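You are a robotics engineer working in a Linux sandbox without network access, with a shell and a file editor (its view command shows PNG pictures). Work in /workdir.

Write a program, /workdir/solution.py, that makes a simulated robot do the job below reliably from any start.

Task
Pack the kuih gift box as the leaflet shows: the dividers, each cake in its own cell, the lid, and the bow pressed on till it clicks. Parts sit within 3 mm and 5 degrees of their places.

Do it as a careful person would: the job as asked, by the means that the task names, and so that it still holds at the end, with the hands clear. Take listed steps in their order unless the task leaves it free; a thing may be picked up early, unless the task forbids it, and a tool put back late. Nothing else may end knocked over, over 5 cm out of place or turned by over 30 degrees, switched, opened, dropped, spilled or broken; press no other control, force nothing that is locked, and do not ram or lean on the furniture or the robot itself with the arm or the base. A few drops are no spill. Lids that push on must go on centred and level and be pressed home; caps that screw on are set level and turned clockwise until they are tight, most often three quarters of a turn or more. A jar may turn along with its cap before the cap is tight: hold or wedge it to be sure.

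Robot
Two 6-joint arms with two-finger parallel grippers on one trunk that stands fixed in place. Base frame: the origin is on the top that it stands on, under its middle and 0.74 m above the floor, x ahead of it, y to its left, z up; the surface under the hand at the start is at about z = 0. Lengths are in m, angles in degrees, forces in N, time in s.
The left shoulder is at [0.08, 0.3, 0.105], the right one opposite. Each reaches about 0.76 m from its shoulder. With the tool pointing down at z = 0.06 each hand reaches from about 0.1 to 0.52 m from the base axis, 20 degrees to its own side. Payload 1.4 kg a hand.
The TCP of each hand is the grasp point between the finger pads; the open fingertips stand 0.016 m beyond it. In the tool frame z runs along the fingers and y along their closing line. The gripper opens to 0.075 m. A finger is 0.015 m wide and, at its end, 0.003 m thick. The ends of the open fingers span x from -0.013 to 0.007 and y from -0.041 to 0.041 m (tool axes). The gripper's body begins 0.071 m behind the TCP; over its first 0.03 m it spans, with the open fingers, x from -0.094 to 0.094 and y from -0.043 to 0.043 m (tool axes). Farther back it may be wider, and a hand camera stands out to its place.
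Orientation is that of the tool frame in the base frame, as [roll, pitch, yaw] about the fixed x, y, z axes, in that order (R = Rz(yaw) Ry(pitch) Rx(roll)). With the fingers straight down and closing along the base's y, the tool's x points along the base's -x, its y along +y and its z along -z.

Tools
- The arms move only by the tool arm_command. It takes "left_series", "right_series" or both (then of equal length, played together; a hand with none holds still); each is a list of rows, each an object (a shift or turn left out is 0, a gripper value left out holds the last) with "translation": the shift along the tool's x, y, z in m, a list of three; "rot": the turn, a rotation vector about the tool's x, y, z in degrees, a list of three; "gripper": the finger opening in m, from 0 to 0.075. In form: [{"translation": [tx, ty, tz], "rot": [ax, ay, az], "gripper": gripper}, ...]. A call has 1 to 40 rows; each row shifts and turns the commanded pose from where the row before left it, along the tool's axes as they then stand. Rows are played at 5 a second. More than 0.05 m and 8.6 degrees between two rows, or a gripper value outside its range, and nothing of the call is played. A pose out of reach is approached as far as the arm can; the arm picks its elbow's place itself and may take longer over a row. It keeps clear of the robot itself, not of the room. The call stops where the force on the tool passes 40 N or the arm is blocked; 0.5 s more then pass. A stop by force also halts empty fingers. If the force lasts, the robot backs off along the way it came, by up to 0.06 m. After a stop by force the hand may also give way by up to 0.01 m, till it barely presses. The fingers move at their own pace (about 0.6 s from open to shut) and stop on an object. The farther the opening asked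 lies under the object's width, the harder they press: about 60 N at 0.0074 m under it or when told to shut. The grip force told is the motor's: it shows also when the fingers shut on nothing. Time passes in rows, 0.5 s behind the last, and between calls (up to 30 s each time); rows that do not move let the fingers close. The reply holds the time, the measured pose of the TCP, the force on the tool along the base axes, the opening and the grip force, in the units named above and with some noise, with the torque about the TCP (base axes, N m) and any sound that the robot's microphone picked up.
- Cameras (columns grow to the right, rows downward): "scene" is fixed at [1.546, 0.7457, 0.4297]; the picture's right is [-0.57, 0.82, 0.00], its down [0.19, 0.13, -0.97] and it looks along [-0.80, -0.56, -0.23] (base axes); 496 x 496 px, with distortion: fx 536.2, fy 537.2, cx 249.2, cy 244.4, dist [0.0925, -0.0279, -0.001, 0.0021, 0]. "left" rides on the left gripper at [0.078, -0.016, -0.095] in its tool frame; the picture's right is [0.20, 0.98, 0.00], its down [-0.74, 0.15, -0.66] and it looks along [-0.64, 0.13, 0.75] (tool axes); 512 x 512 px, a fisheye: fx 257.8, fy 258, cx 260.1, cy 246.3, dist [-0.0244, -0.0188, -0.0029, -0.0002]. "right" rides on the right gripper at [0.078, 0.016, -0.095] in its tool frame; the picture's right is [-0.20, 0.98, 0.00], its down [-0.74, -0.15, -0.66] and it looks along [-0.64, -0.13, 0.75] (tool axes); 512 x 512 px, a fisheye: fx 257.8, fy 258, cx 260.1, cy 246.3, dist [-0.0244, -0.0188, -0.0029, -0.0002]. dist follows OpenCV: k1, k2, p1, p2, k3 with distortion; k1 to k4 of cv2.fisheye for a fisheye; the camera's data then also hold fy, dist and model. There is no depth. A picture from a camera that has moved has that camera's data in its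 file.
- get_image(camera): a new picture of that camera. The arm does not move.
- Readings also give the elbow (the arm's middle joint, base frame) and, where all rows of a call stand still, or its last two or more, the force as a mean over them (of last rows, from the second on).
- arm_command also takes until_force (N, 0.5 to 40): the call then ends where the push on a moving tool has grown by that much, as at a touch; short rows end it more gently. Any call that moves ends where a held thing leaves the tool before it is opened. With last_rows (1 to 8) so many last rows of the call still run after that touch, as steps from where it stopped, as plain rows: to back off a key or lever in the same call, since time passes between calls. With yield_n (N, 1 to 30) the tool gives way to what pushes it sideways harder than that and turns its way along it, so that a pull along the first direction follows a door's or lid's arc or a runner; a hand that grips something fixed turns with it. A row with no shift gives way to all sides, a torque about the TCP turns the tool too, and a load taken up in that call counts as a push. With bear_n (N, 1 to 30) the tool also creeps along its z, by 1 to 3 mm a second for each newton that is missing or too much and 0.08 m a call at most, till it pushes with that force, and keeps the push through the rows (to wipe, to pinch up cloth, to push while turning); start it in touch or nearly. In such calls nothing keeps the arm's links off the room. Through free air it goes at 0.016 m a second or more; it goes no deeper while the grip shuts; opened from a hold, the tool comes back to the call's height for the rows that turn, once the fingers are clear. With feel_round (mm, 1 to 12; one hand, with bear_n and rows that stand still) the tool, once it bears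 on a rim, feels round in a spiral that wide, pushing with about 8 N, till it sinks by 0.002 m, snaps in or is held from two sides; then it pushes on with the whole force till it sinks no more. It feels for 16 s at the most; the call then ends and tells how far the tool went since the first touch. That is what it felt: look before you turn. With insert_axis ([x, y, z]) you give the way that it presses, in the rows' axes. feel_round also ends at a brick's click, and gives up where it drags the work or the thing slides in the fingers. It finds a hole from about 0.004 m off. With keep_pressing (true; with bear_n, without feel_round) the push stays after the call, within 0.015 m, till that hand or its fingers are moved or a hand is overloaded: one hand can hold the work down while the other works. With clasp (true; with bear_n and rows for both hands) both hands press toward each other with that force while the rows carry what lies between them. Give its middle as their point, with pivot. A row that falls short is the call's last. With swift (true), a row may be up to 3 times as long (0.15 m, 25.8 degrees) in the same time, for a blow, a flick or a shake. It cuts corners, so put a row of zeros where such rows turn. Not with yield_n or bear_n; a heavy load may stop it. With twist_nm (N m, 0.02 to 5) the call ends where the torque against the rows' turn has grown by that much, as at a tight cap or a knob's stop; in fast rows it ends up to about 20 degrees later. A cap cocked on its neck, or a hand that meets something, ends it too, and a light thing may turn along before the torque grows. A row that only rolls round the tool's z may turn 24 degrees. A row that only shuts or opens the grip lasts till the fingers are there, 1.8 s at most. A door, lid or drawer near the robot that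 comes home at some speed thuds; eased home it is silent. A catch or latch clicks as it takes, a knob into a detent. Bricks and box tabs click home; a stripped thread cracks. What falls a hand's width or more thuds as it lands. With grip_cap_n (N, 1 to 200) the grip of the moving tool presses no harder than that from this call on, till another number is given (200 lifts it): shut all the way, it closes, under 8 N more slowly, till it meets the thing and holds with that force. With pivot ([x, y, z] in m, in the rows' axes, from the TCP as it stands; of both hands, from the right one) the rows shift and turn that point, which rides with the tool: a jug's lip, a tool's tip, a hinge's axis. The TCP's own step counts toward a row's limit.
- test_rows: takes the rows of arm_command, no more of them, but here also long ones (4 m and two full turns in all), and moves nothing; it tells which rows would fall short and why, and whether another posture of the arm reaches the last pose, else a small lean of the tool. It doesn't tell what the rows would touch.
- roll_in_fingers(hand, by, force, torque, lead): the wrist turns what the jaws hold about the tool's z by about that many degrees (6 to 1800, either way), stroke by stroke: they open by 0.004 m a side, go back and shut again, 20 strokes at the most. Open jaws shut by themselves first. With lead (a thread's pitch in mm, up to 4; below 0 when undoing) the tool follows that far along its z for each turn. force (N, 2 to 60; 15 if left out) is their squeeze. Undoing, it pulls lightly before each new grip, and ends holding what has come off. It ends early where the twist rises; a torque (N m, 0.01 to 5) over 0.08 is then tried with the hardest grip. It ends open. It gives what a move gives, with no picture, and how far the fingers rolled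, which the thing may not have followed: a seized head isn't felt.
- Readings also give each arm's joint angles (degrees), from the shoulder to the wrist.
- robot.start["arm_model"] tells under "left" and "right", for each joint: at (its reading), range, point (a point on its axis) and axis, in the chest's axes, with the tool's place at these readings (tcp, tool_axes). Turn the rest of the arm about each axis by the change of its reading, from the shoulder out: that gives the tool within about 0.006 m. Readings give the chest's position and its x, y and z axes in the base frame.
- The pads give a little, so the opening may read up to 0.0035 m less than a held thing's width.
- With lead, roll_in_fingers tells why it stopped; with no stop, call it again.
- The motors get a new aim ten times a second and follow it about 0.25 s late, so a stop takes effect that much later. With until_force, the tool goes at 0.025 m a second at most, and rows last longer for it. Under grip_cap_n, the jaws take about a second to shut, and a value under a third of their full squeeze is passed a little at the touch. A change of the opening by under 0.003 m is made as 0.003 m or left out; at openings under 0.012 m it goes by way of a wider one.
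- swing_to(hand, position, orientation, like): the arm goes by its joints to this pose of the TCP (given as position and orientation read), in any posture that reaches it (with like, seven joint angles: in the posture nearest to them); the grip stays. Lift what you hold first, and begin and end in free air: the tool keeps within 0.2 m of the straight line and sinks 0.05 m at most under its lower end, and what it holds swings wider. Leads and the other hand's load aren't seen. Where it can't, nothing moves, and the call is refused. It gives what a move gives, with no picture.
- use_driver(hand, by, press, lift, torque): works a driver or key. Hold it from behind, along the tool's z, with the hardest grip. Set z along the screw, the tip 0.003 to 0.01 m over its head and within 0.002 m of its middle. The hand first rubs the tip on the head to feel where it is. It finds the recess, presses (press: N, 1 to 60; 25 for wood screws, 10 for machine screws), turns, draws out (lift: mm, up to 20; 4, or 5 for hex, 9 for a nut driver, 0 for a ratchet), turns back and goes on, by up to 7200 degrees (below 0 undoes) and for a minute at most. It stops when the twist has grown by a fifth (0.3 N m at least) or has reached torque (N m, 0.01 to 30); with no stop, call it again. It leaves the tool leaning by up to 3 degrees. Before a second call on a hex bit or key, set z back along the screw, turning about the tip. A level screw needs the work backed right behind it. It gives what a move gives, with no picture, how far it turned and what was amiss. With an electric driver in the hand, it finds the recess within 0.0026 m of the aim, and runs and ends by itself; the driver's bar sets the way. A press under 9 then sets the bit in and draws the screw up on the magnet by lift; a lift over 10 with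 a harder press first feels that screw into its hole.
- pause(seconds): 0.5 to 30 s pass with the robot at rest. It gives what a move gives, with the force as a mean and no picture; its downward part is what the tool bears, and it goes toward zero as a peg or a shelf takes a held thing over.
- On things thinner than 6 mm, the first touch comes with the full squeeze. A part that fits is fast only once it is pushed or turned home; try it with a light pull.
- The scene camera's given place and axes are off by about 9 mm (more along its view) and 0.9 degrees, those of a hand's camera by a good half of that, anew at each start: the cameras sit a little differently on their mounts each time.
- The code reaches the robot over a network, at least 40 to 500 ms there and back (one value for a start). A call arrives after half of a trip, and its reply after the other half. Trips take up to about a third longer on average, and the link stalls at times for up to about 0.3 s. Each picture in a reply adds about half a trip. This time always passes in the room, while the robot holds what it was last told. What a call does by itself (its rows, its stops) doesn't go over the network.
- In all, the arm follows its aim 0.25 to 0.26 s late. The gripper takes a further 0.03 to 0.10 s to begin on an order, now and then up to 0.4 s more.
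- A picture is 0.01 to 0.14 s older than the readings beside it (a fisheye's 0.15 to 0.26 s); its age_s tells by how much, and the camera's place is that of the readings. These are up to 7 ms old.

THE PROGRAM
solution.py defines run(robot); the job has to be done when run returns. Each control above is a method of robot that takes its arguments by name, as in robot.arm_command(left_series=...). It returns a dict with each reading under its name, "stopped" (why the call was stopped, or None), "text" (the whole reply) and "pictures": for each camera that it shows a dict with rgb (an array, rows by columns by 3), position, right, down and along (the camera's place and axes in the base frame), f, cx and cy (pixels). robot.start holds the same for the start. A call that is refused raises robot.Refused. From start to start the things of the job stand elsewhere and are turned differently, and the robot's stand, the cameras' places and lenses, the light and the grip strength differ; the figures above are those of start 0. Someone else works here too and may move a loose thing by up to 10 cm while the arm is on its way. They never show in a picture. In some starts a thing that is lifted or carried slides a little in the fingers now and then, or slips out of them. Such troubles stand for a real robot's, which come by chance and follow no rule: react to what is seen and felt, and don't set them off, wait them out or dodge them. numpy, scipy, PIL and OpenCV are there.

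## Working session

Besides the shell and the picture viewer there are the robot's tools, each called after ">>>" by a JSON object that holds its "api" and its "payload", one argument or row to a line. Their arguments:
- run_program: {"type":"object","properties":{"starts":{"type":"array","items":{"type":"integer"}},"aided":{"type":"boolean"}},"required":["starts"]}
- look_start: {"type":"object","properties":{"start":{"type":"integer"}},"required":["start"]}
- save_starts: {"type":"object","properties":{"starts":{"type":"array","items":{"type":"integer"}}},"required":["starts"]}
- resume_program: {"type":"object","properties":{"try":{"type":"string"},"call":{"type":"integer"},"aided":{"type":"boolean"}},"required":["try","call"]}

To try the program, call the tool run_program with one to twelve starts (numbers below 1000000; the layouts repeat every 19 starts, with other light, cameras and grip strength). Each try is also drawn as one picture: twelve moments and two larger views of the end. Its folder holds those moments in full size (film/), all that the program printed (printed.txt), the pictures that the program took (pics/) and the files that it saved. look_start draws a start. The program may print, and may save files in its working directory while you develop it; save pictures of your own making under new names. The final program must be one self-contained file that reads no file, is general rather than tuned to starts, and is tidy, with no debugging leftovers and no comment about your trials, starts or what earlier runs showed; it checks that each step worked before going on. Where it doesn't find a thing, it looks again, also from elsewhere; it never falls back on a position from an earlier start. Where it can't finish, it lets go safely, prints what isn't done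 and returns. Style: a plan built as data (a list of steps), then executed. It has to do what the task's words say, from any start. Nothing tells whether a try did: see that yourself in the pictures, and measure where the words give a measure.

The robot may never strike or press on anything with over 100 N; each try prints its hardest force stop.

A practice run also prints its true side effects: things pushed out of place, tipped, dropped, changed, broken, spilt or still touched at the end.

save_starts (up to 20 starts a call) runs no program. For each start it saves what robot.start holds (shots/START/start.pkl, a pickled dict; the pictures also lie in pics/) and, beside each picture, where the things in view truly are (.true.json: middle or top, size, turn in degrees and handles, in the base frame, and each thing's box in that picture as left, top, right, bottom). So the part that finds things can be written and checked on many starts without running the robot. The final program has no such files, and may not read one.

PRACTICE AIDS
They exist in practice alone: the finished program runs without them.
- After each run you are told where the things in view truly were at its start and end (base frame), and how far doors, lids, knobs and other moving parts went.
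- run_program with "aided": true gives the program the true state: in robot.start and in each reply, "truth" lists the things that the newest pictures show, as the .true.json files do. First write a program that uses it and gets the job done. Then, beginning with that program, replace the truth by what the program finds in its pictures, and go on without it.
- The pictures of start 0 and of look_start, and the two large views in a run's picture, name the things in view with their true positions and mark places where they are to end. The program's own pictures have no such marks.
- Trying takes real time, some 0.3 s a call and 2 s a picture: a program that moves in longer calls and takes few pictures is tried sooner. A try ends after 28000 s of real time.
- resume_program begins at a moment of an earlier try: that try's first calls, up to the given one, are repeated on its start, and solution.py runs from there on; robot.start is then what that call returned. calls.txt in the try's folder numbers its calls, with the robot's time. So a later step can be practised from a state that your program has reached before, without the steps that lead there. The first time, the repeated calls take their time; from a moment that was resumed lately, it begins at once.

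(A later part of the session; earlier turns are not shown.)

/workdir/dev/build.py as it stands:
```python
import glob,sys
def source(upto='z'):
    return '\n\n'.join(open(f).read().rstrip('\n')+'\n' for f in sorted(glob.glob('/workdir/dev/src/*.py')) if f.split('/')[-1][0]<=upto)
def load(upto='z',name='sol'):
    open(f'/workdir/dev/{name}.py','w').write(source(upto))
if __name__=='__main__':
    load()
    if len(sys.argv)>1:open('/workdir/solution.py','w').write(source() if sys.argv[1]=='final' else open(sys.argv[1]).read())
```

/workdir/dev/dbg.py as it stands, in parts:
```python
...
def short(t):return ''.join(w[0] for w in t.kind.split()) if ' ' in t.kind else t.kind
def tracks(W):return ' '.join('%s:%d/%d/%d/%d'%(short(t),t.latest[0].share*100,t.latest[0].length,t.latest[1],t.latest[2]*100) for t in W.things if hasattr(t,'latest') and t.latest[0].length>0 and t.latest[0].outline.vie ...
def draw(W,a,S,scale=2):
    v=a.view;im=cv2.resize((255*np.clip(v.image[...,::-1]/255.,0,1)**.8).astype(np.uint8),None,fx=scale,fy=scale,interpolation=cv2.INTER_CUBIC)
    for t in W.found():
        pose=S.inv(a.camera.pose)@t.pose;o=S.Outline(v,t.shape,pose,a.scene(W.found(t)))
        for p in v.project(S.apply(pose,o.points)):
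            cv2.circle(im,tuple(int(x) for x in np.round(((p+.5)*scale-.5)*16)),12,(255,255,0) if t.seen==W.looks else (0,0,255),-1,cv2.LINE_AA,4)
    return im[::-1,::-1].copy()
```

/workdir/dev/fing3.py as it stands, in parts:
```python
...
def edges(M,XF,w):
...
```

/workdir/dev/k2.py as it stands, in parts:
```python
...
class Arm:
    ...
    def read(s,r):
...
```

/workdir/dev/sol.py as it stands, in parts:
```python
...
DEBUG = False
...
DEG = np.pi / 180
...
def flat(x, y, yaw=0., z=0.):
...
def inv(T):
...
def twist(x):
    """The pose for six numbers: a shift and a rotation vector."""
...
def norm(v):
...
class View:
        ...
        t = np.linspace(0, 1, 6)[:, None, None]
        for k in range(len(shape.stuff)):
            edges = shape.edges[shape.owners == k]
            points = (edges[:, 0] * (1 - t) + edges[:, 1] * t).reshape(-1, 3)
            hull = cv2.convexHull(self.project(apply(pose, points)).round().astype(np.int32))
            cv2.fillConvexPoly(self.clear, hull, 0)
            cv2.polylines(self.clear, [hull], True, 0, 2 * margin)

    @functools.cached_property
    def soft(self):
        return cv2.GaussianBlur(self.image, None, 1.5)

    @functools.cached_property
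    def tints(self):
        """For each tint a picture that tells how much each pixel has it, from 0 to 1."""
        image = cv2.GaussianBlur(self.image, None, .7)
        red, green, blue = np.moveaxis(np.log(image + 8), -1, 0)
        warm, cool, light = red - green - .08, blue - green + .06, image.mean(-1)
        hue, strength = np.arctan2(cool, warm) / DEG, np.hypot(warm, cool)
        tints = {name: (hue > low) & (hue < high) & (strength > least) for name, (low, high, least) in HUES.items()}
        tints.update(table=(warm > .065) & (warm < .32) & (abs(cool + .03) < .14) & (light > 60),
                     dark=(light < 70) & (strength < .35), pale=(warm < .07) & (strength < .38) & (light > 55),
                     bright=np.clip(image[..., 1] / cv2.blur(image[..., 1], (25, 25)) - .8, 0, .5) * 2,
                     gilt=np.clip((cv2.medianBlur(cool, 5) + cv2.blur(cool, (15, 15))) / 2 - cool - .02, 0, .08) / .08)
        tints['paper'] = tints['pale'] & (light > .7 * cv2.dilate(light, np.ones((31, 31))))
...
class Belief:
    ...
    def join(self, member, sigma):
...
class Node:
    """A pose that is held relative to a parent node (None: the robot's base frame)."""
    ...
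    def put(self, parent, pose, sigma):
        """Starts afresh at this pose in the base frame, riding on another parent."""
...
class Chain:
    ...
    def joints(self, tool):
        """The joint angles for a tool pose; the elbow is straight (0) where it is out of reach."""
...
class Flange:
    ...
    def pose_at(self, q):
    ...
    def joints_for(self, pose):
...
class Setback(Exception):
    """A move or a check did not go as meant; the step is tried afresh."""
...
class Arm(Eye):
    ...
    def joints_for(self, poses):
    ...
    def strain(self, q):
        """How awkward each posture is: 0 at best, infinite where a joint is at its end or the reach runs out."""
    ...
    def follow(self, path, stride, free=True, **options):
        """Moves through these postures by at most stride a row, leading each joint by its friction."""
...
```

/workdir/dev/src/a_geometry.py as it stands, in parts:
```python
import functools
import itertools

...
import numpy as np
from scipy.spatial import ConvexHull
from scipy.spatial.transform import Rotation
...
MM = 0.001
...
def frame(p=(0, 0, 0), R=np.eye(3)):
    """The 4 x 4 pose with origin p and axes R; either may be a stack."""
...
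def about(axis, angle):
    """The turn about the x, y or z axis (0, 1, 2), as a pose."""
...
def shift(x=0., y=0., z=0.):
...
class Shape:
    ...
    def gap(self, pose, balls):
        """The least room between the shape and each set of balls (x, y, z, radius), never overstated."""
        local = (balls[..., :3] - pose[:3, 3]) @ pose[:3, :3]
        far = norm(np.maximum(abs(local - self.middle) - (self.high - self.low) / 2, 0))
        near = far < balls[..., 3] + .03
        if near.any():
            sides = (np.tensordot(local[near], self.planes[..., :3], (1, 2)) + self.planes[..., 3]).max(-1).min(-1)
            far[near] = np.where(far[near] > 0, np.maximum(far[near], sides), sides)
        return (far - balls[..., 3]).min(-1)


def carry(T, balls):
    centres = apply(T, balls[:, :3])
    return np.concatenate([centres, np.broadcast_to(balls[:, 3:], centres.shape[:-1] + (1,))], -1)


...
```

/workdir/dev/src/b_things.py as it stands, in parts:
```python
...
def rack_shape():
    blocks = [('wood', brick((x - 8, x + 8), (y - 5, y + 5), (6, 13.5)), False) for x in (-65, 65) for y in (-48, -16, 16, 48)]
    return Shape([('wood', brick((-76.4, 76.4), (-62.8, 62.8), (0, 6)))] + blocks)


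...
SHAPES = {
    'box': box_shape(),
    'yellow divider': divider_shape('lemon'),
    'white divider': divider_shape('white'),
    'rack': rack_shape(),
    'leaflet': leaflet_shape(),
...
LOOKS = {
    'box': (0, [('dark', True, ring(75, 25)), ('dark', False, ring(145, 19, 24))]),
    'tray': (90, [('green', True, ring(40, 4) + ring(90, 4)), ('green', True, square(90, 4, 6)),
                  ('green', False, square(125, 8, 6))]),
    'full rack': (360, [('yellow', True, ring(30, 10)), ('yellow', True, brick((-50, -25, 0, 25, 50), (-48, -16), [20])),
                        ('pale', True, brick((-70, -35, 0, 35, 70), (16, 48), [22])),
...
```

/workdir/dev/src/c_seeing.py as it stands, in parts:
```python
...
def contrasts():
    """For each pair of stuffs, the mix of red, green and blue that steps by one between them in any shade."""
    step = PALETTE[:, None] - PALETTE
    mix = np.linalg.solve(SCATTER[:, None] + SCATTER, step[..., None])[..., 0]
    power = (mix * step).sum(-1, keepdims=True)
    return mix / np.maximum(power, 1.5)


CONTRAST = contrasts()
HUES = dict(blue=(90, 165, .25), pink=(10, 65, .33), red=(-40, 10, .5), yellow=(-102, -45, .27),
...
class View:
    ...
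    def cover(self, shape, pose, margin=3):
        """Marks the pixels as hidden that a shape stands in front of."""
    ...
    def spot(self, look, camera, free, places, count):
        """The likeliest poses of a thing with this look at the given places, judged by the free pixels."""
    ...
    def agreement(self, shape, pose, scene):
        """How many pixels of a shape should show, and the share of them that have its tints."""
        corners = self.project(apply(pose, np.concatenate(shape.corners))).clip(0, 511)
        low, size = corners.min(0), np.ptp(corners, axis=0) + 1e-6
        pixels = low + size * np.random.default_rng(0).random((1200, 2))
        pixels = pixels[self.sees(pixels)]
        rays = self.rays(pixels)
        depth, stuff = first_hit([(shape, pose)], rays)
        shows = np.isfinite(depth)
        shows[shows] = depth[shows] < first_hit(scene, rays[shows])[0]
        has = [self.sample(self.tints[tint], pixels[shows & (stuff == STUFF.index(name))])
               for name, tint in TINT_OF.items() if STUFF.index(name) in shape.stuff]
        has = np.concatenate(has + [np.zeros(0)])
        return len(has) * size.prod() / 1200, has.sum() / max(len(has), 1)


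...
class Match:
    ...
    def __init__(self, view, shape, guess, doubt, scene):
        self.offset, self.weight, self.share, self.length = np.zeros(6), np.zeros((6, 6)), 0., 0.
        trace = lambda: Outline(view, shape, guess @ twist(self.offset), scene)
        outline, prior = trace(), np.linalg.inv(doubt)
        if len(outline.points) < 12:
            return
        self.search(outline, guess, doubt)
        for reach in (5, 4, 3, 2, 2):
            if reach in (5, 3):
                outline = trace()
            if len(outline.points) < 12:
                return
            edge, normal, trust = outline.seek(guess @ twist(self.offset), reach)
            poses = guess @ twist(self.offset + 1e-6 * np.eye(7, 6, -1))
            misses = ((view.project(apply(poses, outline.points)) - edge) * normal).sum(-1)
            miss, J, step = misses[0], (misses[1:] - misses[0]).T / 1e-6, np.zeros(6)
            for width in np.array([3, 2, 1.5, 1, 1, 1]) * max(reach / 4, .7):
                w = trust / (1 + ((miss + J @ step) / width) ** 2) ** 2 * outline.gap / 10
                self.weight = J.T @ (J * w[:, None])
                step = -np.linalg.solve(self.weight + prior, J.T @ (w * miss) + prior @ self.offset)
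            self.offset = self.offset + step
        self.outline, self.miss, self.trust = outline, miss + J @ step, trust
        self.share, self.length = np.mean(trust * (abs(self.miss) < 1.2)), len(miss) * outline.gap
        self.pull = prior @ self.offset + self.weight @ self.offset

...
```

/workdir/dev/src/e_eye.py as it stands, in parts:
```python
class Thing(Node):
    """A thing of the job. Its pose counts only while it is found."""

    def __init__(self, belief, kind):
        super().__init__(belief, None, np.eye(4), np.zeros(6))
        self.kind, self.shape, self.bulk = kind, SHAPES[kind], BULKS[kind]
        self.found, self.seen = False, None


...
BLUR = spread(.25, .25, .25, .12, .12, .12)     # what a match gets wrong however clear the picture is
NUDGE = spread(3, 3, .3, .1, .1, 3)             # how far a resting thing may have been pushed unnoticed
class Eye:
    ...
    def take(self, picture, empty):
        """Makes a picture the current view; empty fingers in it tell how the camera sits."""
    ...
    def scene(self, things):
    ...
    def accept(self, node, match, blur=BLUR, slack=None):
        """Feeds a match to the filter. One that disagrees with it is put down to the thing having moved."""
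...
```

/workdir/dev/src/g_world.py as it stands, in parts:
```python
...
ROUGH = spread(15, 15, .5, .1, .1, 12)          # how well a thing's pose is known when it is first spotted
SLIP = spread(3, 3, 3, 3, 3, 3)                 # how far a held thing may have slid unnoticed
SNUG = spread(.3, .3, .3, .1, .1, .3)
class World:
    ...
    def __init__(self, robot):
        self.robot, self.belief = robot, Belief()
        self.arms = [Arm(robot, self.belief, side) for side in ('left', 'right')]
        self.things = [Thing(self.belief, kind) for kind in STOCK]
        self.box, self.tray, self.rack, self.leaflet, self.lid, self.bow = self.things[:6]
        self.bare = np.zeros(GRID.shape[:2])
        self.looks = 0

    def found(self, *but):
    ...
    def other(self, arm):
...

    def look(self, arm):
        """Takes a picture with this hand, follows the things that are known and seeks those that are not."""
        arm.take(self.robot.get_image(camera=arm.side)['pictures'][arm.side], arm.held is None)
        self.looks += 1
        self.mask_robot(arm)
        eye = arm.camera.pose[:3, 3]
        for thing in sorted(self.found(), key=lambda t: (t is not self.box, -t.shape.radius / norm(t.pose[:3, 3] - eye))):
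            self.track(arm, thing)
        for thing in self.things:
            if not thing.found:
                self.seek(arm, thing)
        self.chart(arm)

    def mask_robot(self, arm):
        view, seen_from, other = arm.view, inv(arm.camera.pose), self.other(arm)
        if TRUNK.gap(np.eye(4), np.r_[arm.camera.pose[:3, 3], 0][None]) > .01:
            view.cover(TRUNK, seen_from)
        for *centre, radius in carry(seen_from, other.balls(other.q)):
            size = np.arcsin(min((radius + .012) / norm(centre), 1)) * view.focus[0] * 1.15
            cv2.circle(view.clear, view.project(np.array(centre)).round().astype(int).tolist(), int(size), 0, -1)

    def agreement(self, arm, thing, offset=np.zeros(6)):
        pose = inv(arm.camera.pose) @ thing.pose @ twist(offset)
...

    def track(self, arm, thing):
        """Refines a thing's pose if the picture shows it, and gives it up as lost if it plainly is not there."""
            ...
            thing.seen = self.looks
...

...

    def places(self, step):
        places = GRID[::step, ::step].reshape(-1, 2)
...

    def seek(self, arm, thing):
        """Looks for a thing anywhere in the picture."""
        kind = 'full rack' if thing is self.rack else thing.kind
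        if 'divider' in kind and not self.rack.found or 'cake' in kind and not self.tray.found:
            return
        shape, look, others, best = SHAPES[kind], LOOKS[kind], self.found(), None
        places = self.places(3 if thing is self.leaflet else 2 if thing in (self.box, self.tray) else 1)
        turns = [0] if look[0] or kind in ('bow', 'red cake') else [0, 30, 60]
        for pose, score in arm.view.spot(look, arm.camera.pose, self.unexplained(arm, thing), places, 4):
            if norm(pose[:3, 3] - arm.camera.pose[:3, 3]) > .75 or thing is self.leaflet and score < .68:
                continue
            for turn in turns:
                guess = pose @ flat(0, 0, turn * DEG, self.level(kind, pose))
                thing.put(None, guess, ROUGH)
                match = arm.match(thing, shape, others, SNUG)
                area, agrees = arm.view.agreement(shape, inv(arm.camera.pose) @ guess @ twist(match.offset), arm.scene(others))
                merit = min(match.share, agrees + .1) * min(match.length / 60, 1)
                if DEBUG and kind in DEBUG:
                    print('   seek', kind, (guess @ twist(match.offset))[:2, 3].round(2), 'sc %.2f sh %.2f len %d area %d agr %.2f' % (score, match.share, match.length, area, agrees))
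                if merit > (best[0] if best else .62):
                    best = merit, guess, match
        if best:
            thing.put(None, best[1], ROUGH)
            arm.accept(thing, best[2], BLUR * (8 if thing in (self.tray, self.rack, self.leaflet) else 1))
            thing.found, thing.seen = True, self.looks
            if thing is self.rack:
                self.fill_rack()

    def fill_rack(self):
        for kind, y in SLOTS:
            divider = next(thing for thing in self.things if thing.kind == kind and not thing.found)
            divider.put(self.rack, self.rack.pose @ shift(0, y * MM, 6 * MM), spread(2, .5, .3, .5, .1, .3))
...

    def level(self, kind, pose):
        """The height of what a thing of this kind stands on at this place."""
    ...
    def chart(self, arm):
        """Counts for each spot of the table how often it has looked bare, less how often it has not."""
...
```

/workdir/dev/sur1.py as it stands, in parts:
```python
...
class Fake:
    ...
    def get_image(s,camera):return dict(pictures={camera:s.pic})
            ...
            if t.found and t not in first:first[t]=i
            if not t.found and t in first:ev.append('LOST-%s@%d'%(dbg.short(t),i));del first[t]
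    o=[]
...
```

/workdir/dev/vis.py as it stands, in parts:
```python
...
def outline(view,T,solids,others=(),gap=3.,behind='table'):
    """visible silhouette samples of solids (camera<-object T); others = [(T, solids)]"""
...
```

View /workdir/dev/v.png

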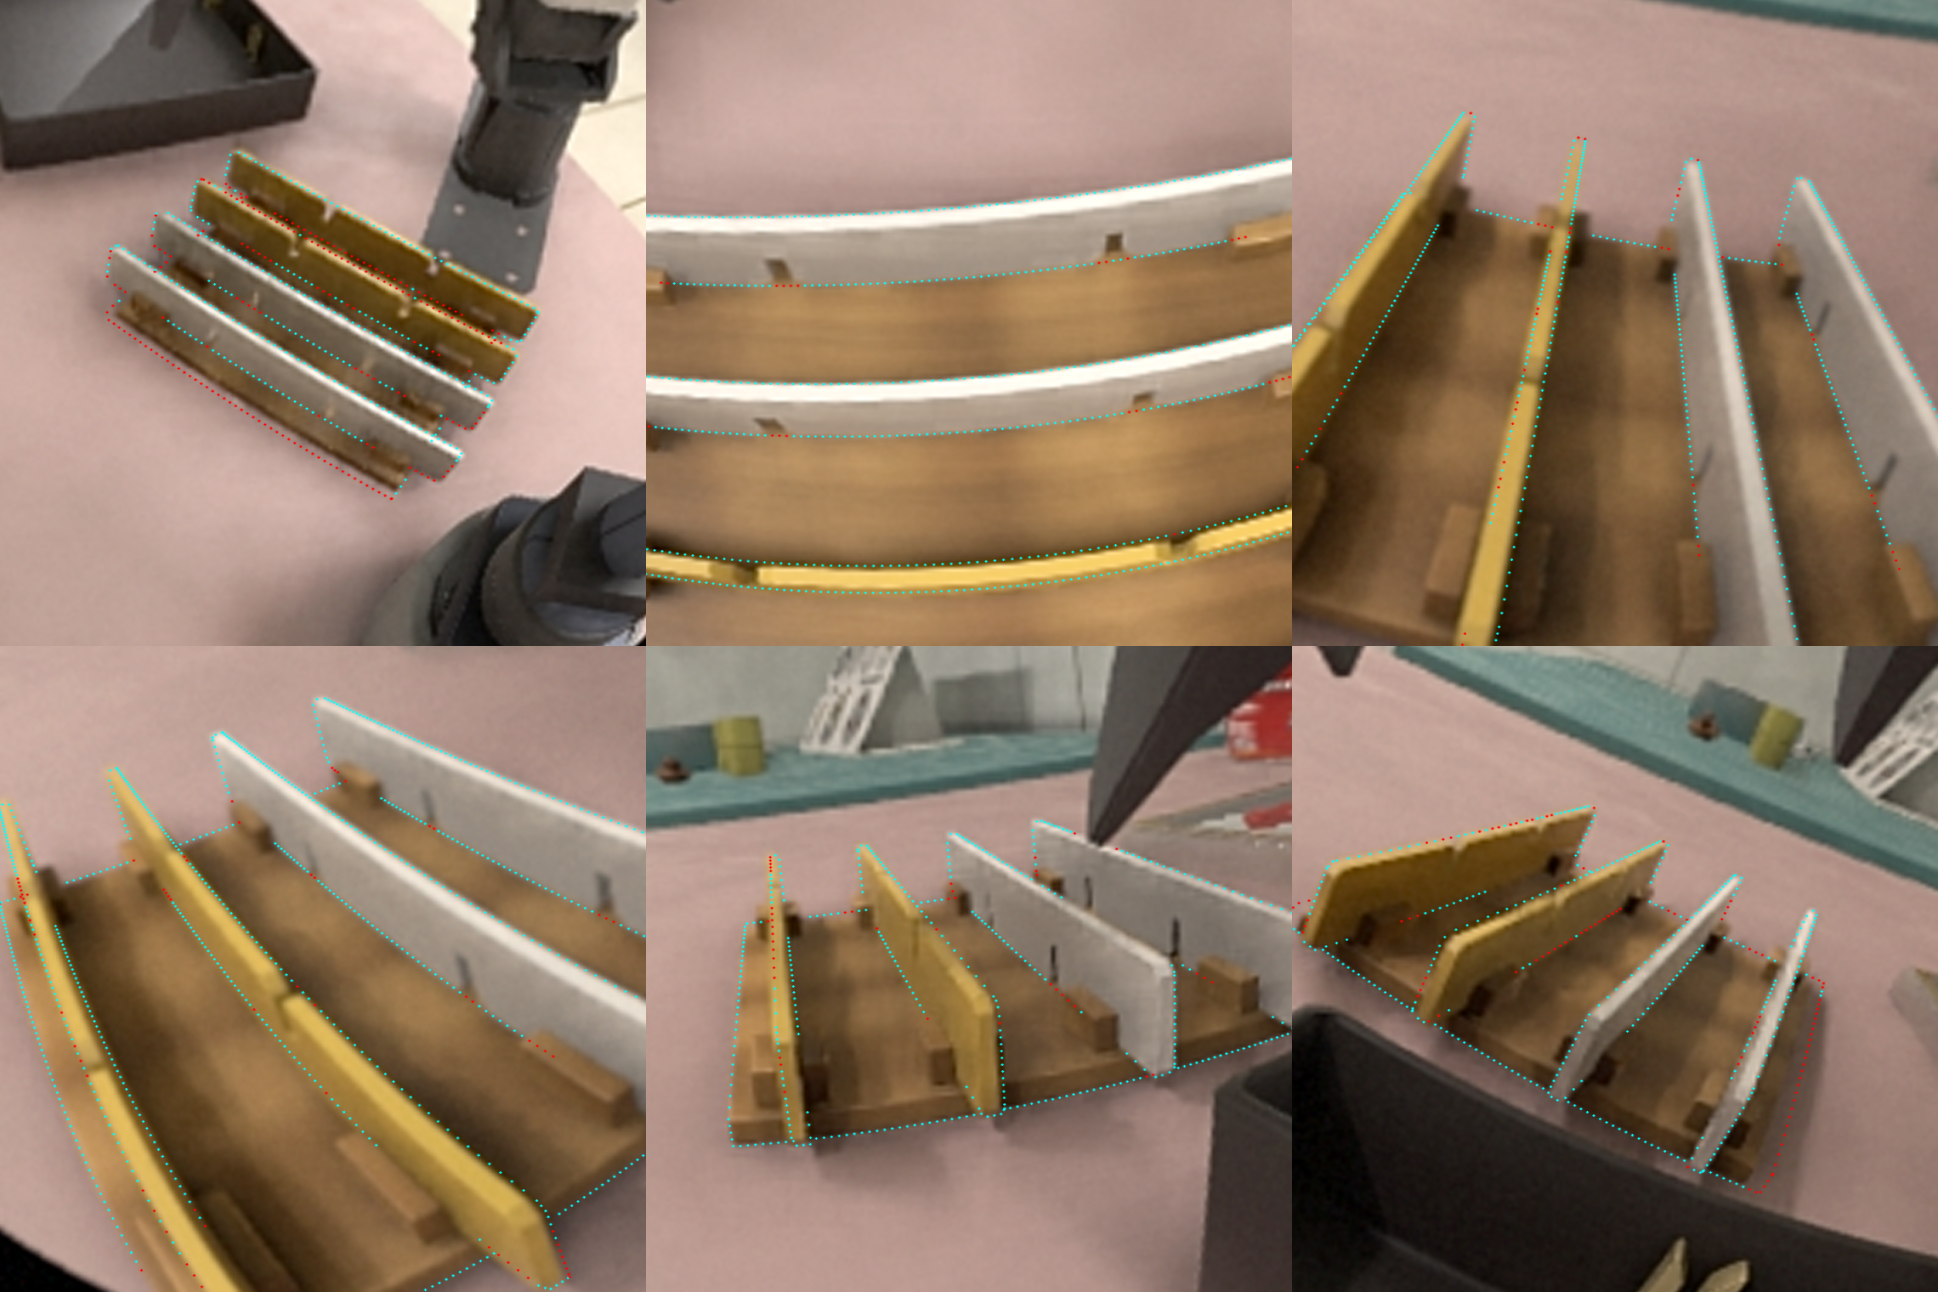

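```bash
cd /workdir/dev && cat > /tmp/p7.py <<'EOF'
p='/workdir/dev/src/b_things.py';s=open(p).read()
s=s.replace("(-62.8, 62.8)","(-62.8, 55.8)")
a=s.index("TINT_OF")
s=s[:a]+'''# The tint of each stuff, and the share of its pixels that usually shows it.
TINT_OF = dict(card=('dark', .85), lemon=('yellow', .9), white=('pale', .7), gold=('gilt', .55), leaf=('green', .7),
               pink=('pink', .55), yellow=('yellow', .95), blue=('blue', .9), green=('green', .9), rice=('pale', .7),
               red=('red', .85), ribbon=('ribbon', .8), paper=('pale', .95))
'''
open(p,'w').write(s)
p='/workdir/dev/src/c_seeing.py';s=open(p).read()
s=s.replace('''STUFF.index(name))])
               for name, tint in TINT_OF.items()''','''STUFF.index(name))]) / usual
               for name, (tint, usual) in TINT_OF.items()''')
s=s.replace('''    return mix / np.maximum(power, 1.5)


CONTRAST = contrasts()''','''    return mix / np.maximum(power, 1.5), np.clip(power[..., 0] / 8, .1, 1)


CONTRAST, PLAINNESS = contrasts()''')
s=s.replace('''        self.share, self.length = np.mean(trust * (abs(self.miss) < 1.2)), len(miss) * outline.gap
''','''        self.share = np.average(trust * (abs(self.miss) < 1.2), weights=PLAINNESS[outline.stuff, outline.back])
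        self.length = len(miss) * outline.gap
''')
open(p,'w').write(s)

p='/workdir/dev/src/e_eye.py';s=open(p).read()
s=s.replace("self.found, self.seen = False, None","self.found, self.missed, self.seen = False, False, None")
s=s.replace('''"""A thing of the job. Its pose counts only while it is found."""''','''"""A thing on the table. Its pose counts once it is found; it is missed while it is not seen where it was."""''')
open(p,'w').write(s)

p='/workdir/dev/src/g_world.py';s=open(p).read()
s=s.replace("            if not thing.found:\n                self.seek","            if not thing.found or thing.missed:\n                self.seek")
a=s.index("    def track(");b=s.index("    def places(")
s=s[:a]+'''    def blur(self, thing):
        return BLUR * (8 if thing in (self.tray, self.rack, self.leaflet) else 1)

    def track(self, arm, thing):
        """Refines a thing's pose if the picture shows it, and marks it as missed if it should but does not."""
        slack = SLIP if any(thing is holder.held for holder in self.arms) else NUDGE
        match = arm.match(thing, thing.shape, self.found(thing), slack / 3)
        area, agrees = self.agreement(arm, thing, match.offset)
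        thing.latest = match, area, agrees
        if match.length > 60 and match.share > .5 and match.share + min(agrees, .7) > 1.15:
            arm.accept(thing, match, self.blur(thing), slack)
            thing.missed, thing.seen = False, self.looks
        elif area > 200 and match.length > 60 and match.share + min(agrees, .7) < .9 and thing not in (self.leaflet, self.rack):
            thing.missed = True

    def unexplained(self, arm, thing):
        """The pixels that show neither the robot nor a known thing that could be taken for this one."""
        view, clear = arm.view, arm.view.clear
        view.clear = clear.copy()
        for known in self.found(thing, self.box, self.lid, *[self.tray] * ('cake' in thing.kind)):
            if not known.missed:
                view.cover(known.shape, inv(arm.camera.pose) @ known.pose, 2)
        free, view.clear = view.clear, clear
        return free

'''+s[b:]
a=s.index("    def seek(");b=s.index("    def fill_rack(")
s=s[:a]+'''    def seek(self, arm, thing):
        """Looks for a thing anywhere in the picture, and takes the best of the places where it might be."""
        kind = 'full rack' if thing is self.rack else thing.kind
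        if 'divider' in kind and not self.rack.found or 'cake' in kind and not self.tray.found:
            return
        shape, look, others, best, probe = SHAPES[kind], LOOKS[kind], self.found(thing), (.62,), self.probe
        places = self.places(3 if thing is self.leaflet else 2 if thing in (self.box, self.tray) else 1)
        for pose, score in arm.view.spot(look, arm.camera.pose, self.unexplained(arm, thing), places, 4):
            if norm(pose[:3, 3] - arm.camera.pose[:3, 3]) > .8 or thing is self.leaflet and score < .68:
                continue
            for turn in [0] if look[0] or kind in ('bow', 'red cake') else [0, 30, 60]:
                guess = pose @ flat(0, 0, turn * DEG, self.level(kind, pose))
                probe.put(None, guess, ROUGH)
                match = arm.match(probe, shape, others, SNUG)
                fit = guess @ twist(match.offset)
                area, agrees = arm.view.agreement(shape, inv(arm.camera.pose) @ fit, arm.scene(others))
                merit = min(match.share, agrees) * min(match.length / 60, 1)
                if DEBUG and kind in DEBUG:
                    print('   seek', kind, fit[:2, 3].round(2), 'sc %.2f sh %.2f len %d area %d agr %.2f' % (score, match.share, match.length, area, agrees))
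                if merit > best[0] and not any(twin.kind == kind and norm((twin.pose - fit)[:3, 3]) < .015 for twin in others):
                    best = merit, guess, match
            if best[0] > .85:
                break
        if len(best) > 1:
            thing.put(None, best[1], ROUGH)
            arm.accept(thing, best[2], self.blur(thing))
            thing.found, thing.missed, thing.seen = True, False, self.looks
            if thing is self.rack:
                self.fill_rack()

'''+s[b:]
s=s.replace("        self.bare = np.zeros","        self.probe = Node(self.belief, None, np.eye(4), ROUGH)\n        self.bare = np.zeros")
open(p,'w').write(s)
s=open('/workdir/dev/sur1.py').read()
s=s.replace("            if not t.found and t in first:ev.append('LOST-%s@%d'%(dbg.short(t),i));del first[t]","            if t.missed:ev.append('M-%s@%d'%(dbg.short(t),i))")
open('/workdir/dev/sur1.py','w').write(s)
EOF
python3 /tmp/p7.py; python3 build.py && python3 sur1.py 2>&1 | cut -c1-300 | head -40
```

```text
20 5s box@0!9/0 leaflet@0(0.52 -0.07 133) lid@3!10/0 bow@0!8/0 yd@0!13/0 wd@0!12/0 yd@0!13/0 wd@0!12/0 gc@1!8/0
21 8s rack:NONE leaflet@0(0.70 -0.16 -128) yd:NONE wd:NONE bc@5!7/4 yd:NONE wd:NONE bc@5!8/4 gc@1!7/42
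25 8s leaflet@1(0.37 -0.26 94) lid:NONE wd@0!268/41 M-pc@6 M-pc@7 M-wd@7 M-pc@7 M-wd@8 M-pc@8 M-wd@9
26 4s leaflet@0(0.53 -0.06 136) wd@0!8/0 yd@0!8/0 wd@0!9/0
28 5s leaflet@1(0.50 -0.26 88) yc@1!2/14 M-pc@7
30 6s leaflet@1(0.46 -0.32 94) lid:NONE yd@0!11/0 wd@0!200/16 yd@0!11/0 wd@0!170/7
34 5s leaflet@1(0.37 -0.28 89) lid@5!9/0 pc@1!3/12 M-pc@7 M-pc@7 M-pc@8 M-pc@8 M-pc@9
35 7s leaflet@1(0.68 -0.05 -135)
36 7s leaflet@1(0.36 -0.26 92) lid:NONE
```

```bash
cd /workdir/dev && K="full rack" python3 sur1.py 21 1 2 2>&1 | cut -c1-200 | head -40;  K="tracks,white divider" python3 sur1.py 30 3 4 5 6 2>&1 | cut -c1-300 | head -30; K="lid" python3 sur1.py 36 3 5 6 8 9 2>&1 | cut -c1-300 | head -30;
```

```text
   seek full rack [ 0.14 -0.13] sc 0.63 sh 0.65 len 310 area 1901 agr 0.61
   seek full rack [ 0.14 -0.13] sc 0.57 sh 0.56 len 350 area 1908 agr 0.60
   seek full rack [ 0.16 -0.19] sc 0.56 sh 0.30 len 347 area 469 agr 0.49
   seek full rack [ 0.16 -0.19] sc 0.54 sh 0.29 len 332 area 466 agr 0.48
1 
   seek full rack [ 0.13 -0.13] sc 0.75 sh 0.56 len 811 area 3493 agr 0.78
   seek full rack [ 0.13 -0.14] sc 0.69 sh 0.56 len 811 area 3492 agr 0.77
   seek full rack [ 0.1  -0.13] sc 0.65 sh 0.48 len 648 area 2857 agr 0.73
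   seek full rack [ 0.07 -0.12] sc 0.57 sh 0.47 len 501 area 2301 agr 0.71
2 
21 7s rack:NONE leaflet@0(0.70 -0.16 -128) yd:NONE wd:NONE bc@5!7/4 yd:NONE wd:NONE bc@5!8/4 gc@1!7/42
3 box:91/466/7020/114 tray:84/406/931/133 rack:81/64/0/0 leaflet:88/1010/11581/103 yd:42/68/47/91 wd:98/68/80/93 gc:88/64/364/109 yd:64/68/62/96 wd:98/68/104/103 pc:100/42/222/167 gc:82/114/570/110
4 box:88/140/1728/116 tray:78/72/65/137 rack:87/54/0/0 yd:79/72/147/105 wd:99/58/170/103 yd:63/56/160/105 wd:96/58/176/113
5 box:83/299/1971/113 leaflet:72/1493/31209/101 yd:100/50/225/90 wd:17/56/251/115 yd:97/26/240/82 wd:33/32/250/100
6 box:68/461/7184/61 tray:79/879/7391/80 leaflet:83/1098/13489/103 bow:74/126/1206/111 rc:93/66/321/87 yd:86/58/269/93 wd:0/44/233/111 pc:75/88/470/89 yc:97/98/591/101 bc:71/186/694/93 gc:45/134/621/45 yd:80/36/269/89 wd:12/34/152/80 pc:70/86/492/73 yc:94/108/725/102 bc:67/166/586/91 gc:45/146/761/4
30 6s leaflet@1(0.46 -0.32 94) lid:NONE yd@0!11/0 wd@0!200/16 yd@0!11/0 wd@0!170/7
   seek lid [ 0.77 -0.09] sc 0.60 sh 0.55 len 440 area 268 agr 0.84
3 
   seek lid [ 0.76 -0.09] sc 0.56 sh 0.43 len 426 area 268 agr 0.69
5 
   seek lid [ 0.76 -0.08] sc 0.58 sh 0.46 len 384 area 246 agr 0.76
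6 
   seek lid [ 0.76 -0.08] sc 0.62 sh 0.50 len 472 area 241 agr 0.77
8 
   seek lid [ 0.76 -0.08] sc 0.60 sh 0.51 len 412 area 328 agr 0.79
9 
36 5s leaflet@1(0.36 -0.26 92) lid:NONE
```

```bash
cd /workdir/dev && cat > /tmp/p8.py <<'EOF'
p='/workdir/dev/src/g_world.py';s=open(p).read()
a=s.index("    def look(");b=s.index("    def mask_robot(")
s=s[:a]+'''    def look(self, arm, *wanted):
        """Takes a picture with this hand, follows the things that are known and seeks those that are not.

        Tells whether the wanted things were all seen in it.
        """
        arm.take(self.robot.get_image(camera=arm.side)['pictures'][arm.side], arm.held is None)
        self.looks += 1
        self.mask_robot(arm)
        eye = arm.camera.pose[:3, 3]
        for thing in sorted(self.found(), key=lambda t: (t is not self.box, -t.shape.radius / norm(t.pose[:3, 3] - eye))):
            self.track(arm, thing)
        for thing in self.things:
            if not thing.found:
                self.seek(arm, thing, .64)
            elif (thing.missed or thing in wanted and thing.merit < .8) and thing.parent is None:
                self.seek(arm, thing, max(.72, thing.merit + .06))
        self.chart(arm)
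        return all(thing.seen == self.looks for thing in wanted)

'''+s[b:]
a=s.index("    def agreement(");b=s.index("    def blur(")
s=s[:a]+'''    def judge(self, arm, node, shape, others, slack):
        """Matches a shape near a node's pose, and rates the match by its edges and its tints."""
        match = arm.match(node, shape, others, slack)
        pose = inv(arm.camera.pose) @ node.pose @ twist(match.offset)
        match.area, match.agrees = arm.view.agreement(shape, pose, arm.scene(others))
        match.merit = min((match.share + min(match.agrees, .9)) / 2, match.share + .17) * (match.length > 60)
        return match

'''+s[b:]
a=s.index("        match = arm.match(thing, thing.shape, self.found(thing), slack / 3)");b=s.index("    def unexplained(")
s=s[:a]+'''        match = self.judge(arm, thing, thing.shape, self.found(thing), slack / 3)
        thing.latest, thing.merit = match, match.merit
        if match.merit > .62 or thing is self.rack and match.share > .7 and match.length > 200:
            arm.accept(thing, match, self.blur(thing), slack)
            thing.missed, thing.seen = False, self.looks
        elif match.area > 400 and match.length > 90 and match.merit < .45 or match.area > 150 and match.agrees < .25:
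            thing.missed = thing is not self.leaflet

'''+s[b:]
a=s.index("    def seek(");b=s.index("    def fill_rack(")
s=s[:a]+'''    def seek(self, arm, thing, least):
        """Looks for a thing anywhere in the picture, and takes the best match with more than the least merit."""
        kind = 'full rack' if thing is self.rack else thing.kind
        if 'divider' in kind and not self.rack.found or 'cake' in kind and not self.tray.found:
            return
        others = [other for other in self.found(thing) if other.parent is not thing]
        shape, look, best = SHAPES[kind], LOOKS[kind], None
        places = self.places(3 if thing is self.leaflet else 2 if thing in (self.box, self.tray) else 1)
        for pose, score in arm.view.spot(look, arm.camera.pose, self.unexplained(arm, thing, others), places, 4):
            if norm(pose[:3, 3] - arm.camera.pose[:3, 3]) > .8 or thing is self.leaflet and score < .68:
                continue
            for turn in [0] if look[0] or kind in ('bow', 'red cake') else [0, 30, 60]:
                guess = pose @ flat(0, 0, turn * DEG, self.level(kind, pose))
                self.probe.put(None, guess, ROUGH)
                match = self.judge(arm, self.probe, shape, others, SNUG)
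                fit = guess @ twist(match.offset)
                if DEBUG and kind in DEBUG:
                    print('   seek', kind, fit[:2, 3].round(2), 'sc %.2f sh %.2f len %d area %d agr %.2f' % (score, match.share, match.length, match.area, match.agrees))
                if match.merit > least and not any(twin.kind == kind and norm((twin.pose - fit)[:3, 3]) < .015 for twin in others):
                    least, best = match.merit, (guess, match)
            if least > .88:
                break
        if best:
            known = thing.found
            thing.put(None, best[0], ROUGH)
            arm.accept(thing, best[1], self.blur(thing))
            thing.found, thing.missed, thing.seen, thing.merit = True, False, self.looks, least
            if thing is self.rack and not known:
                self.fill_rack()

'''+s[b:]
a=s.index("    def unexplained(");b=s.index("    def places(")
s=s[:a]+'''    def unexplained(self, arm, thing, others):
        """The pixels that show neither the robot nor a known thing that could be taken for this one."""
        view, clear = arm.view, arm.view.clear
        view.clear = clear.copy()
        for known in others:
            if not known.missed and known not in (self.box, self.lid) and (known is not self.tray or 'cake' not in thing.kind):
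                view.cover(known.shape, inv(arm.camera.pose) @ known.pose, 2)
        free, view.clear = view.clear, clear
        return free

'''+s[b:]
open(p,'w').write(s)
p='/workdir/dev/src/e_eye.py';s=open(p).read()
s=s.replace("self.found, self.missed, self.seen = False, False, None","self.found, self.missed, self.seen, self.merit = False, False, None, 0.")
open(p,'w').write(s)
s=open('/workdir/dev/dbg.py').read()
a=s.index('def tracks');b=s.index('def draw')
s=s[:a]+'''def tracks(W,only=None):return ' '.join('%s:%d/%d/%d/%d'%(short(t),t.latest.share*100,t.latest.length,t.latest.area,t.latest.agrees*100) for t in (only or W.things) if hasattr(t,'latest') and t.latest.length>0)
'''+s[b:]
open('/workdir/dev/dbg.py','w').write(s)
EOF
python3 /tmp/p8.py; python3 build.py && python3 sur1.py 2>&1 | cut -c1-300 | head -40
```

```text
20 4s box@0!8/0 leaflet@0(0.52 -0.07 133) lid@0!12/0 yd@0!12/0 wd@0!12/0 yd@0!12/0 wd@0!11/0
21 9s leaflet@0(0.70 -0.16 -128) rc@9!8/0 yc@5!8/1 bc@5!10/4 yc@9!7/26 bc@5!9/4 gc@5!7/4
25 5s leaflet@1(0.38 -0.26 95) lid:NONE M-pc@6 M-pc@7 M-pc@7 M-pc@8
26 4s leaflet@0(0.53 -0.06 136) lid@1!8/0 yd@0!8/0 wd@0!8/0 yd@0!9/0 wd@0!9/0
28 5s leaflet@1(0.50 -0.26 88) M-pc@7
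30 5s leaflet@1(0.46 -0.32 94) lid:NONE yd@0!12/0 wd@0!11/0 yd@0!11/0 wd@0!12/0
34 5s leaflet@1(0.37 -0.28 89) M-pc@7 M-wd@7 M-pc@7 M-pc@8 M-wd@8 M-pc@8 M-pc@9 M-wd@9 M-pc@9
35 10s leaflet@0(0.66 -0.05 -134) rc:NONE yd@1!12/0 wd@1!11/0 pc@5!8/0 yc@5!9/3 bc@5!10/1 gc@2!8/0 yd@1!12/0 wd@1!11/0 pc@5!25/0 yc@5!8/0 bc@5!11/13
36 5s leaflet@1(0.37 -0.26 93) yd@1!11/0 wd@1!11/0 yd@1!12/0 wd@1!12/0 bc@1!12/2 M-wd@6 M-wd@7 M-wd@7 M-wd@8 M-wd@9
```

```bash
cd /workdir/dev && sed -i 's/^from scipy.spatial import ConvexHull/from scipy.sparse.csgraph import dijkstra\nfrom scipy.spatial import ConvexHull/; s/^import itertools/import itertools\nfrom dataclasses import dataclass/' src/a_geometry.py && cat > /tmp/p9.py <<'EOF'
p='/workdir/dev/src/a_geometry.py';s=open(p).read()
s=s.replace('''def carry(T, balls):''','''    @functools.cached_property
    def balls(self):
        """Small balls strung along the shape's edges."""
        points = np.concatenate([np.linspace(a, b, int(norm(b - a) / .015) + 2) for a, b in self.edges[:, :2]])
        points = points[np.unique((points / .008).round(), axis=0, return_index=True)[1]]
        return np.insert(points, 3, MM, 1)


def carry(T, balls):''').replace("        return (far - balls[..., 3]).min(-1)\n\n\n    @functools","        return (far - balls[..., 3]).min(-1)\n\n    @functools")
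open(p,'w').write(s)
EOF
python3 /tmp/p9.py
cat > src/h_moves.py <<'EOF'
# ---------------------------------------------------------------- getting about

def leaning(tilt):
    """The tool pointing down and ahead along x, tilted by so many degrees from upright."""
    return about(1, np.pi - np.asarray(tilt) * DEG)


def raised(poses, up, back=0.):
    return shift(z=up) @ poses @ shift(z=-back)


def stance(arm, heading, out, up, tilt):
    """The posture with the TCP at this heading (degrees), distance and height from the arm's base."""
    return arm.chain.joints(frame(arm.chain.base) @ about(2, np.asarray(heading) * DEG) @ shift(out, 0, up) @ leaning(tilt))


TUCKED = (.2, .32, 45)
# Where each hand looks from when things are sought: heading toward the other arm, distance, height, tilt.
LOOKOUTS = [(0, .22, .32, 45), (35, .28, .25, 22), (65, .27, .25, 22), (35, .3, .32, 50), (-10, .28, .25, 22)]
FAR_LOOKOUTS = [(heading, out, up, tilt) for out, up, tilt in ((.45, .2, 40), (.3, .17, 10), (.56, .16, 45))
                for heading in (20, 45, -5, 70, -30, 90)]
TRAVEL = np.array([.45, .35, .3, .2, .15, .1])      # roughly how far each joint carries the hand (m a radian)


class Mover(World):
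    """Moves the arms so that they keep clear of everything."""

    def __init__(self, robot):
        super().__init__(robot)
        self.dice = np.random.default_rng(1)

    def room(self, arm, q, opening=None, but=(), load=None):
        """The least gap between the arm in each posture, with its load, and anything else."""
        balls, other = arm.balls(q, opening), self.other(arm)
        hand, own = balls[..., :-8, :], balls[..., -8:-6, :]
        if load is not None:
            balls = np.concatenate([carry(arm.flange.pose_at(q) @ load[1], load[0].bulk.balls), balls], -2)
        theirs = other.balls(other.q)[np.r_[0, 1, -24:0]]
        gaps = [(balls[..., 2] - balls[..., 3]).min(-1), TRUNK.gap(np.eye(4), np.delete(balls, [-8, -7], -2))]
        for some, more, spare in ((balls[..., ::2, :], theirs, .03), (hand, own, .01)):
            apart = norm(some[..., :, None, :3] - more[..., None, :, :3]) - some[..., 3:] - more[..., None, :, 3]
            gaps.append(apart.min((-1, -2)) - spare)
        for thing in self.found(arm.held, *but):
            gaps.append(thing.bulk.gap(thing.pose, balls) - .008 * (thing is self.leaflet))
        return np.min(gaps, 0)

    def route(self, arm, goal, margin=.014):
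        """The shortest clear way to a posture over straight stretches of the joints, or None."""
        load = arm.held and (arm.held, arm.held.local)
        ends = np.array([arm.q, goal])
        tools, rooms = arm.flange.pose_at(ends), self.room(arm, ends, load=load)
        lifted = [arm.joints_for(raised(tools, up, back)) for up, back in ((.02, .02), (.04, 0), (.05, .05), (.1, .05), (.15, .15))]
        headings = np.sort(ends[:, 0]) / DEG + [-40, 40]
        drawn = stance(arm, *self.dice.uniform([headings[0], .2, .1, 10], [headings[1], .55, .35, 55], (40, 4)).T)
        drawn[:, 4:] = self.dice.random((40, 1)) * ends[self.dice.integers(2, size=40), 4:]
        stops = np.concatenate([*lifted, stance(arm, ends[:, 0] / DEG, *TUCKED), drawn])
        stops = stops[np.isfinite(arm.strain(stops))]
        stops = np.r_[ends, stops[self.room(arm, stops, load=load) > margin]]
        lengths = norm((stops[:, None] - stops) * TRAVEL) + .03
        checked = set()
        while True:
            before = dijkstra(lengths, indices=1, return_predecessors=True)[1]
            if before[0] < 0:
                return None
            way = [0]
            while way[-1] != 1:
                way.append(before[way[-1]])
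            for a, b in set(zip(way, way[1:])) - checked:
                q = np.linspace(stops[a], stops[b], int(lengths[a, b] / .012) + 2)
                away = norm(arm.flange.pose_at(q)[:, None, :3, 3] - tools[:, :3, 3])
                if (self.room(arm, q, load=load) < np.minimum((rooms - MM + .15 * away).min(1), margin)).any():
                    lengths[a, b] = lengths[b, a] = 0
                    break
                checked.add((a, b))
            else:
                return stops[way[1:]]

    def go(self, arm, goal, grip=None):
        """Travels to a posture."""
        way = self.route(arm, goal)
        if way is None:
            raise Setback('no clear way')
        for q in way:
            if arm.follow([q], .025 if arm.held else .04, grip=grip):
                raise Setback('the arm was stopped on its way')

    def park(self, arm):
        """Tucks an arm in, turned away from the other one."""
        headings = np.array([10, 0, 20, -10, -20, -35]) * np.sign(arm.chain.base[1])
        q = stance(arm, headings, *TUCKED)
        q = q[np.argmax(np.minimum(self.room(arm, q), .04))]
        if norm(q - arm.q) > .1:
            self.go(arm, q)

    def use(self, arm):
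        """Gets the other arm out of this one's way."""
        self.park(self.other(arm))
        return arm

    def rise(self):
        """Lifts both hands from where they start, before anything is known of the table."""
        for arm in self.arms:
            arm.follow([stance(arm, arm.q[0] / DEG, *place) for place in ((.33, .2, 15), (.22, .32, 45))], .04)

    def complete(self):
        return all(thing.found and not thing.missed for thing in self.things)

    def scan(self, lookouts, done):
        """Looks from one lookout after the other until done says so."""
        for arm in self.arms:
            for k, (heading, *place) in enumerate(lookouts):
                q = stance(arm, -heading * np.sign(arm.chain.base[1]), *place)
                if done():
                    return True
                if np.isfinite(arm.strain(q)) and self.room(arm, q, .075) > .02 and self.route(arm, q) is not None:
                    self.go(arm, q, grip=(.075, .05, .03, .015)[k % 4])
                    self.look(arm)
            self.go(arm, stance(arm, 0, *TUCKED))
        return done()

    def vantages(self, arm, point):
        """Postures from which this hand's camera has the point in free view, the best first."""
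        heading = np.arctan2(*(point - arm.chain.base)[1::-1])
        turn, tilt, far = self.dice.uniform([-40, 0, .2], [40, 55, .5], (300, 3)).T
        poses = (frame(point) @ about(2, heading + turn * DEG) @ leaning(tilt)
                 @ frame(far[:, None] * [.25, 0, -.97] - arm.camera.local[:3, 3]))
        q = arm.joints_for(poses)
        cost = arm.strain(q) + 8 * far + tilt / 60 + self.dice.random(300) * .5
        best = np.argsort(cost)[:min(40, np.isfinite(cost).sum())]
        best = best[self.room(arm, q[best]) > .025]
        return [(cost[k], arm, q[k]) for k in best]

    def inspect(self, thing):
        """Looks at a thing from close by, from elsewhere if need be, and at last all over the table."""
        for _ in range(3):
            choices = [choice for arm in self.arms for choice in self.vantages(arm, thing.pose[:3, 3])[:1]]
            if choices:
                _, arm, q = min(choices, key=lambda choice: choice[0])
                self.go(self.use(arm), q)
                if self.look(arm, thing):
                    return
        thing.missed = True
        if not any(self.scan(lookouts, lambda: not thing.missed) for lookouts in (LOOKOUTS, FAR_LOOKOUTS)):
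            raise Setback(f'the {thing.kind} is nowhere to be seen')

    def survey(self):
        """Finds everything, and learns on the way how the arms and cameras truly stand."""
        self.scan(LOOKOUTS, lambda: False)
        if self.leaflet.found:
            self.scan(FAR_LOOKOUTS, lambda: all(thing.found for thing in self.things))
        missing = [thing.kind for thing in self.things if not thing.found]
        if missing:
            raise Setback('not found: ' + ', '.join(missing))
EOF
cat > rec.py <<'EOF'
"""dev only: records every reply, so that a try can be replayed offline."""
import pickle,time,traceback,numpy as np,cv2
class Recorder:
    def __init__(s,robot):s.robot=robot;s.start=robot.start;s.Refused=robot.Refused;s.log=[];s.truth={}
    def __getattr__(s,name):
        def call(**kw):
            r=getattr(s.robot,name)(**kw);s.log.append((name,kw,r));return r
        return call
    def save(s):pickle.dump((s.start,s.log),open('rec.pkl','wb'))
class Replay:
    class Refused(Exception):pass
    class End(BaseException):pass
    def __init__(s,path):s.start,s.log=pickle.load(open(path,'rb'));s.n=0
    def __getattr__(s,name):
        def call(**kw):
            if s.n>=len(s.log) or s.log[s.n][0]!=name:raise Replay.End(s.n)
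            s.n+=1;return s.log[s.n-1][2]
        return call
EOF
python3 build.py && python3 -c "import sol"
```

```text
(no output)
```

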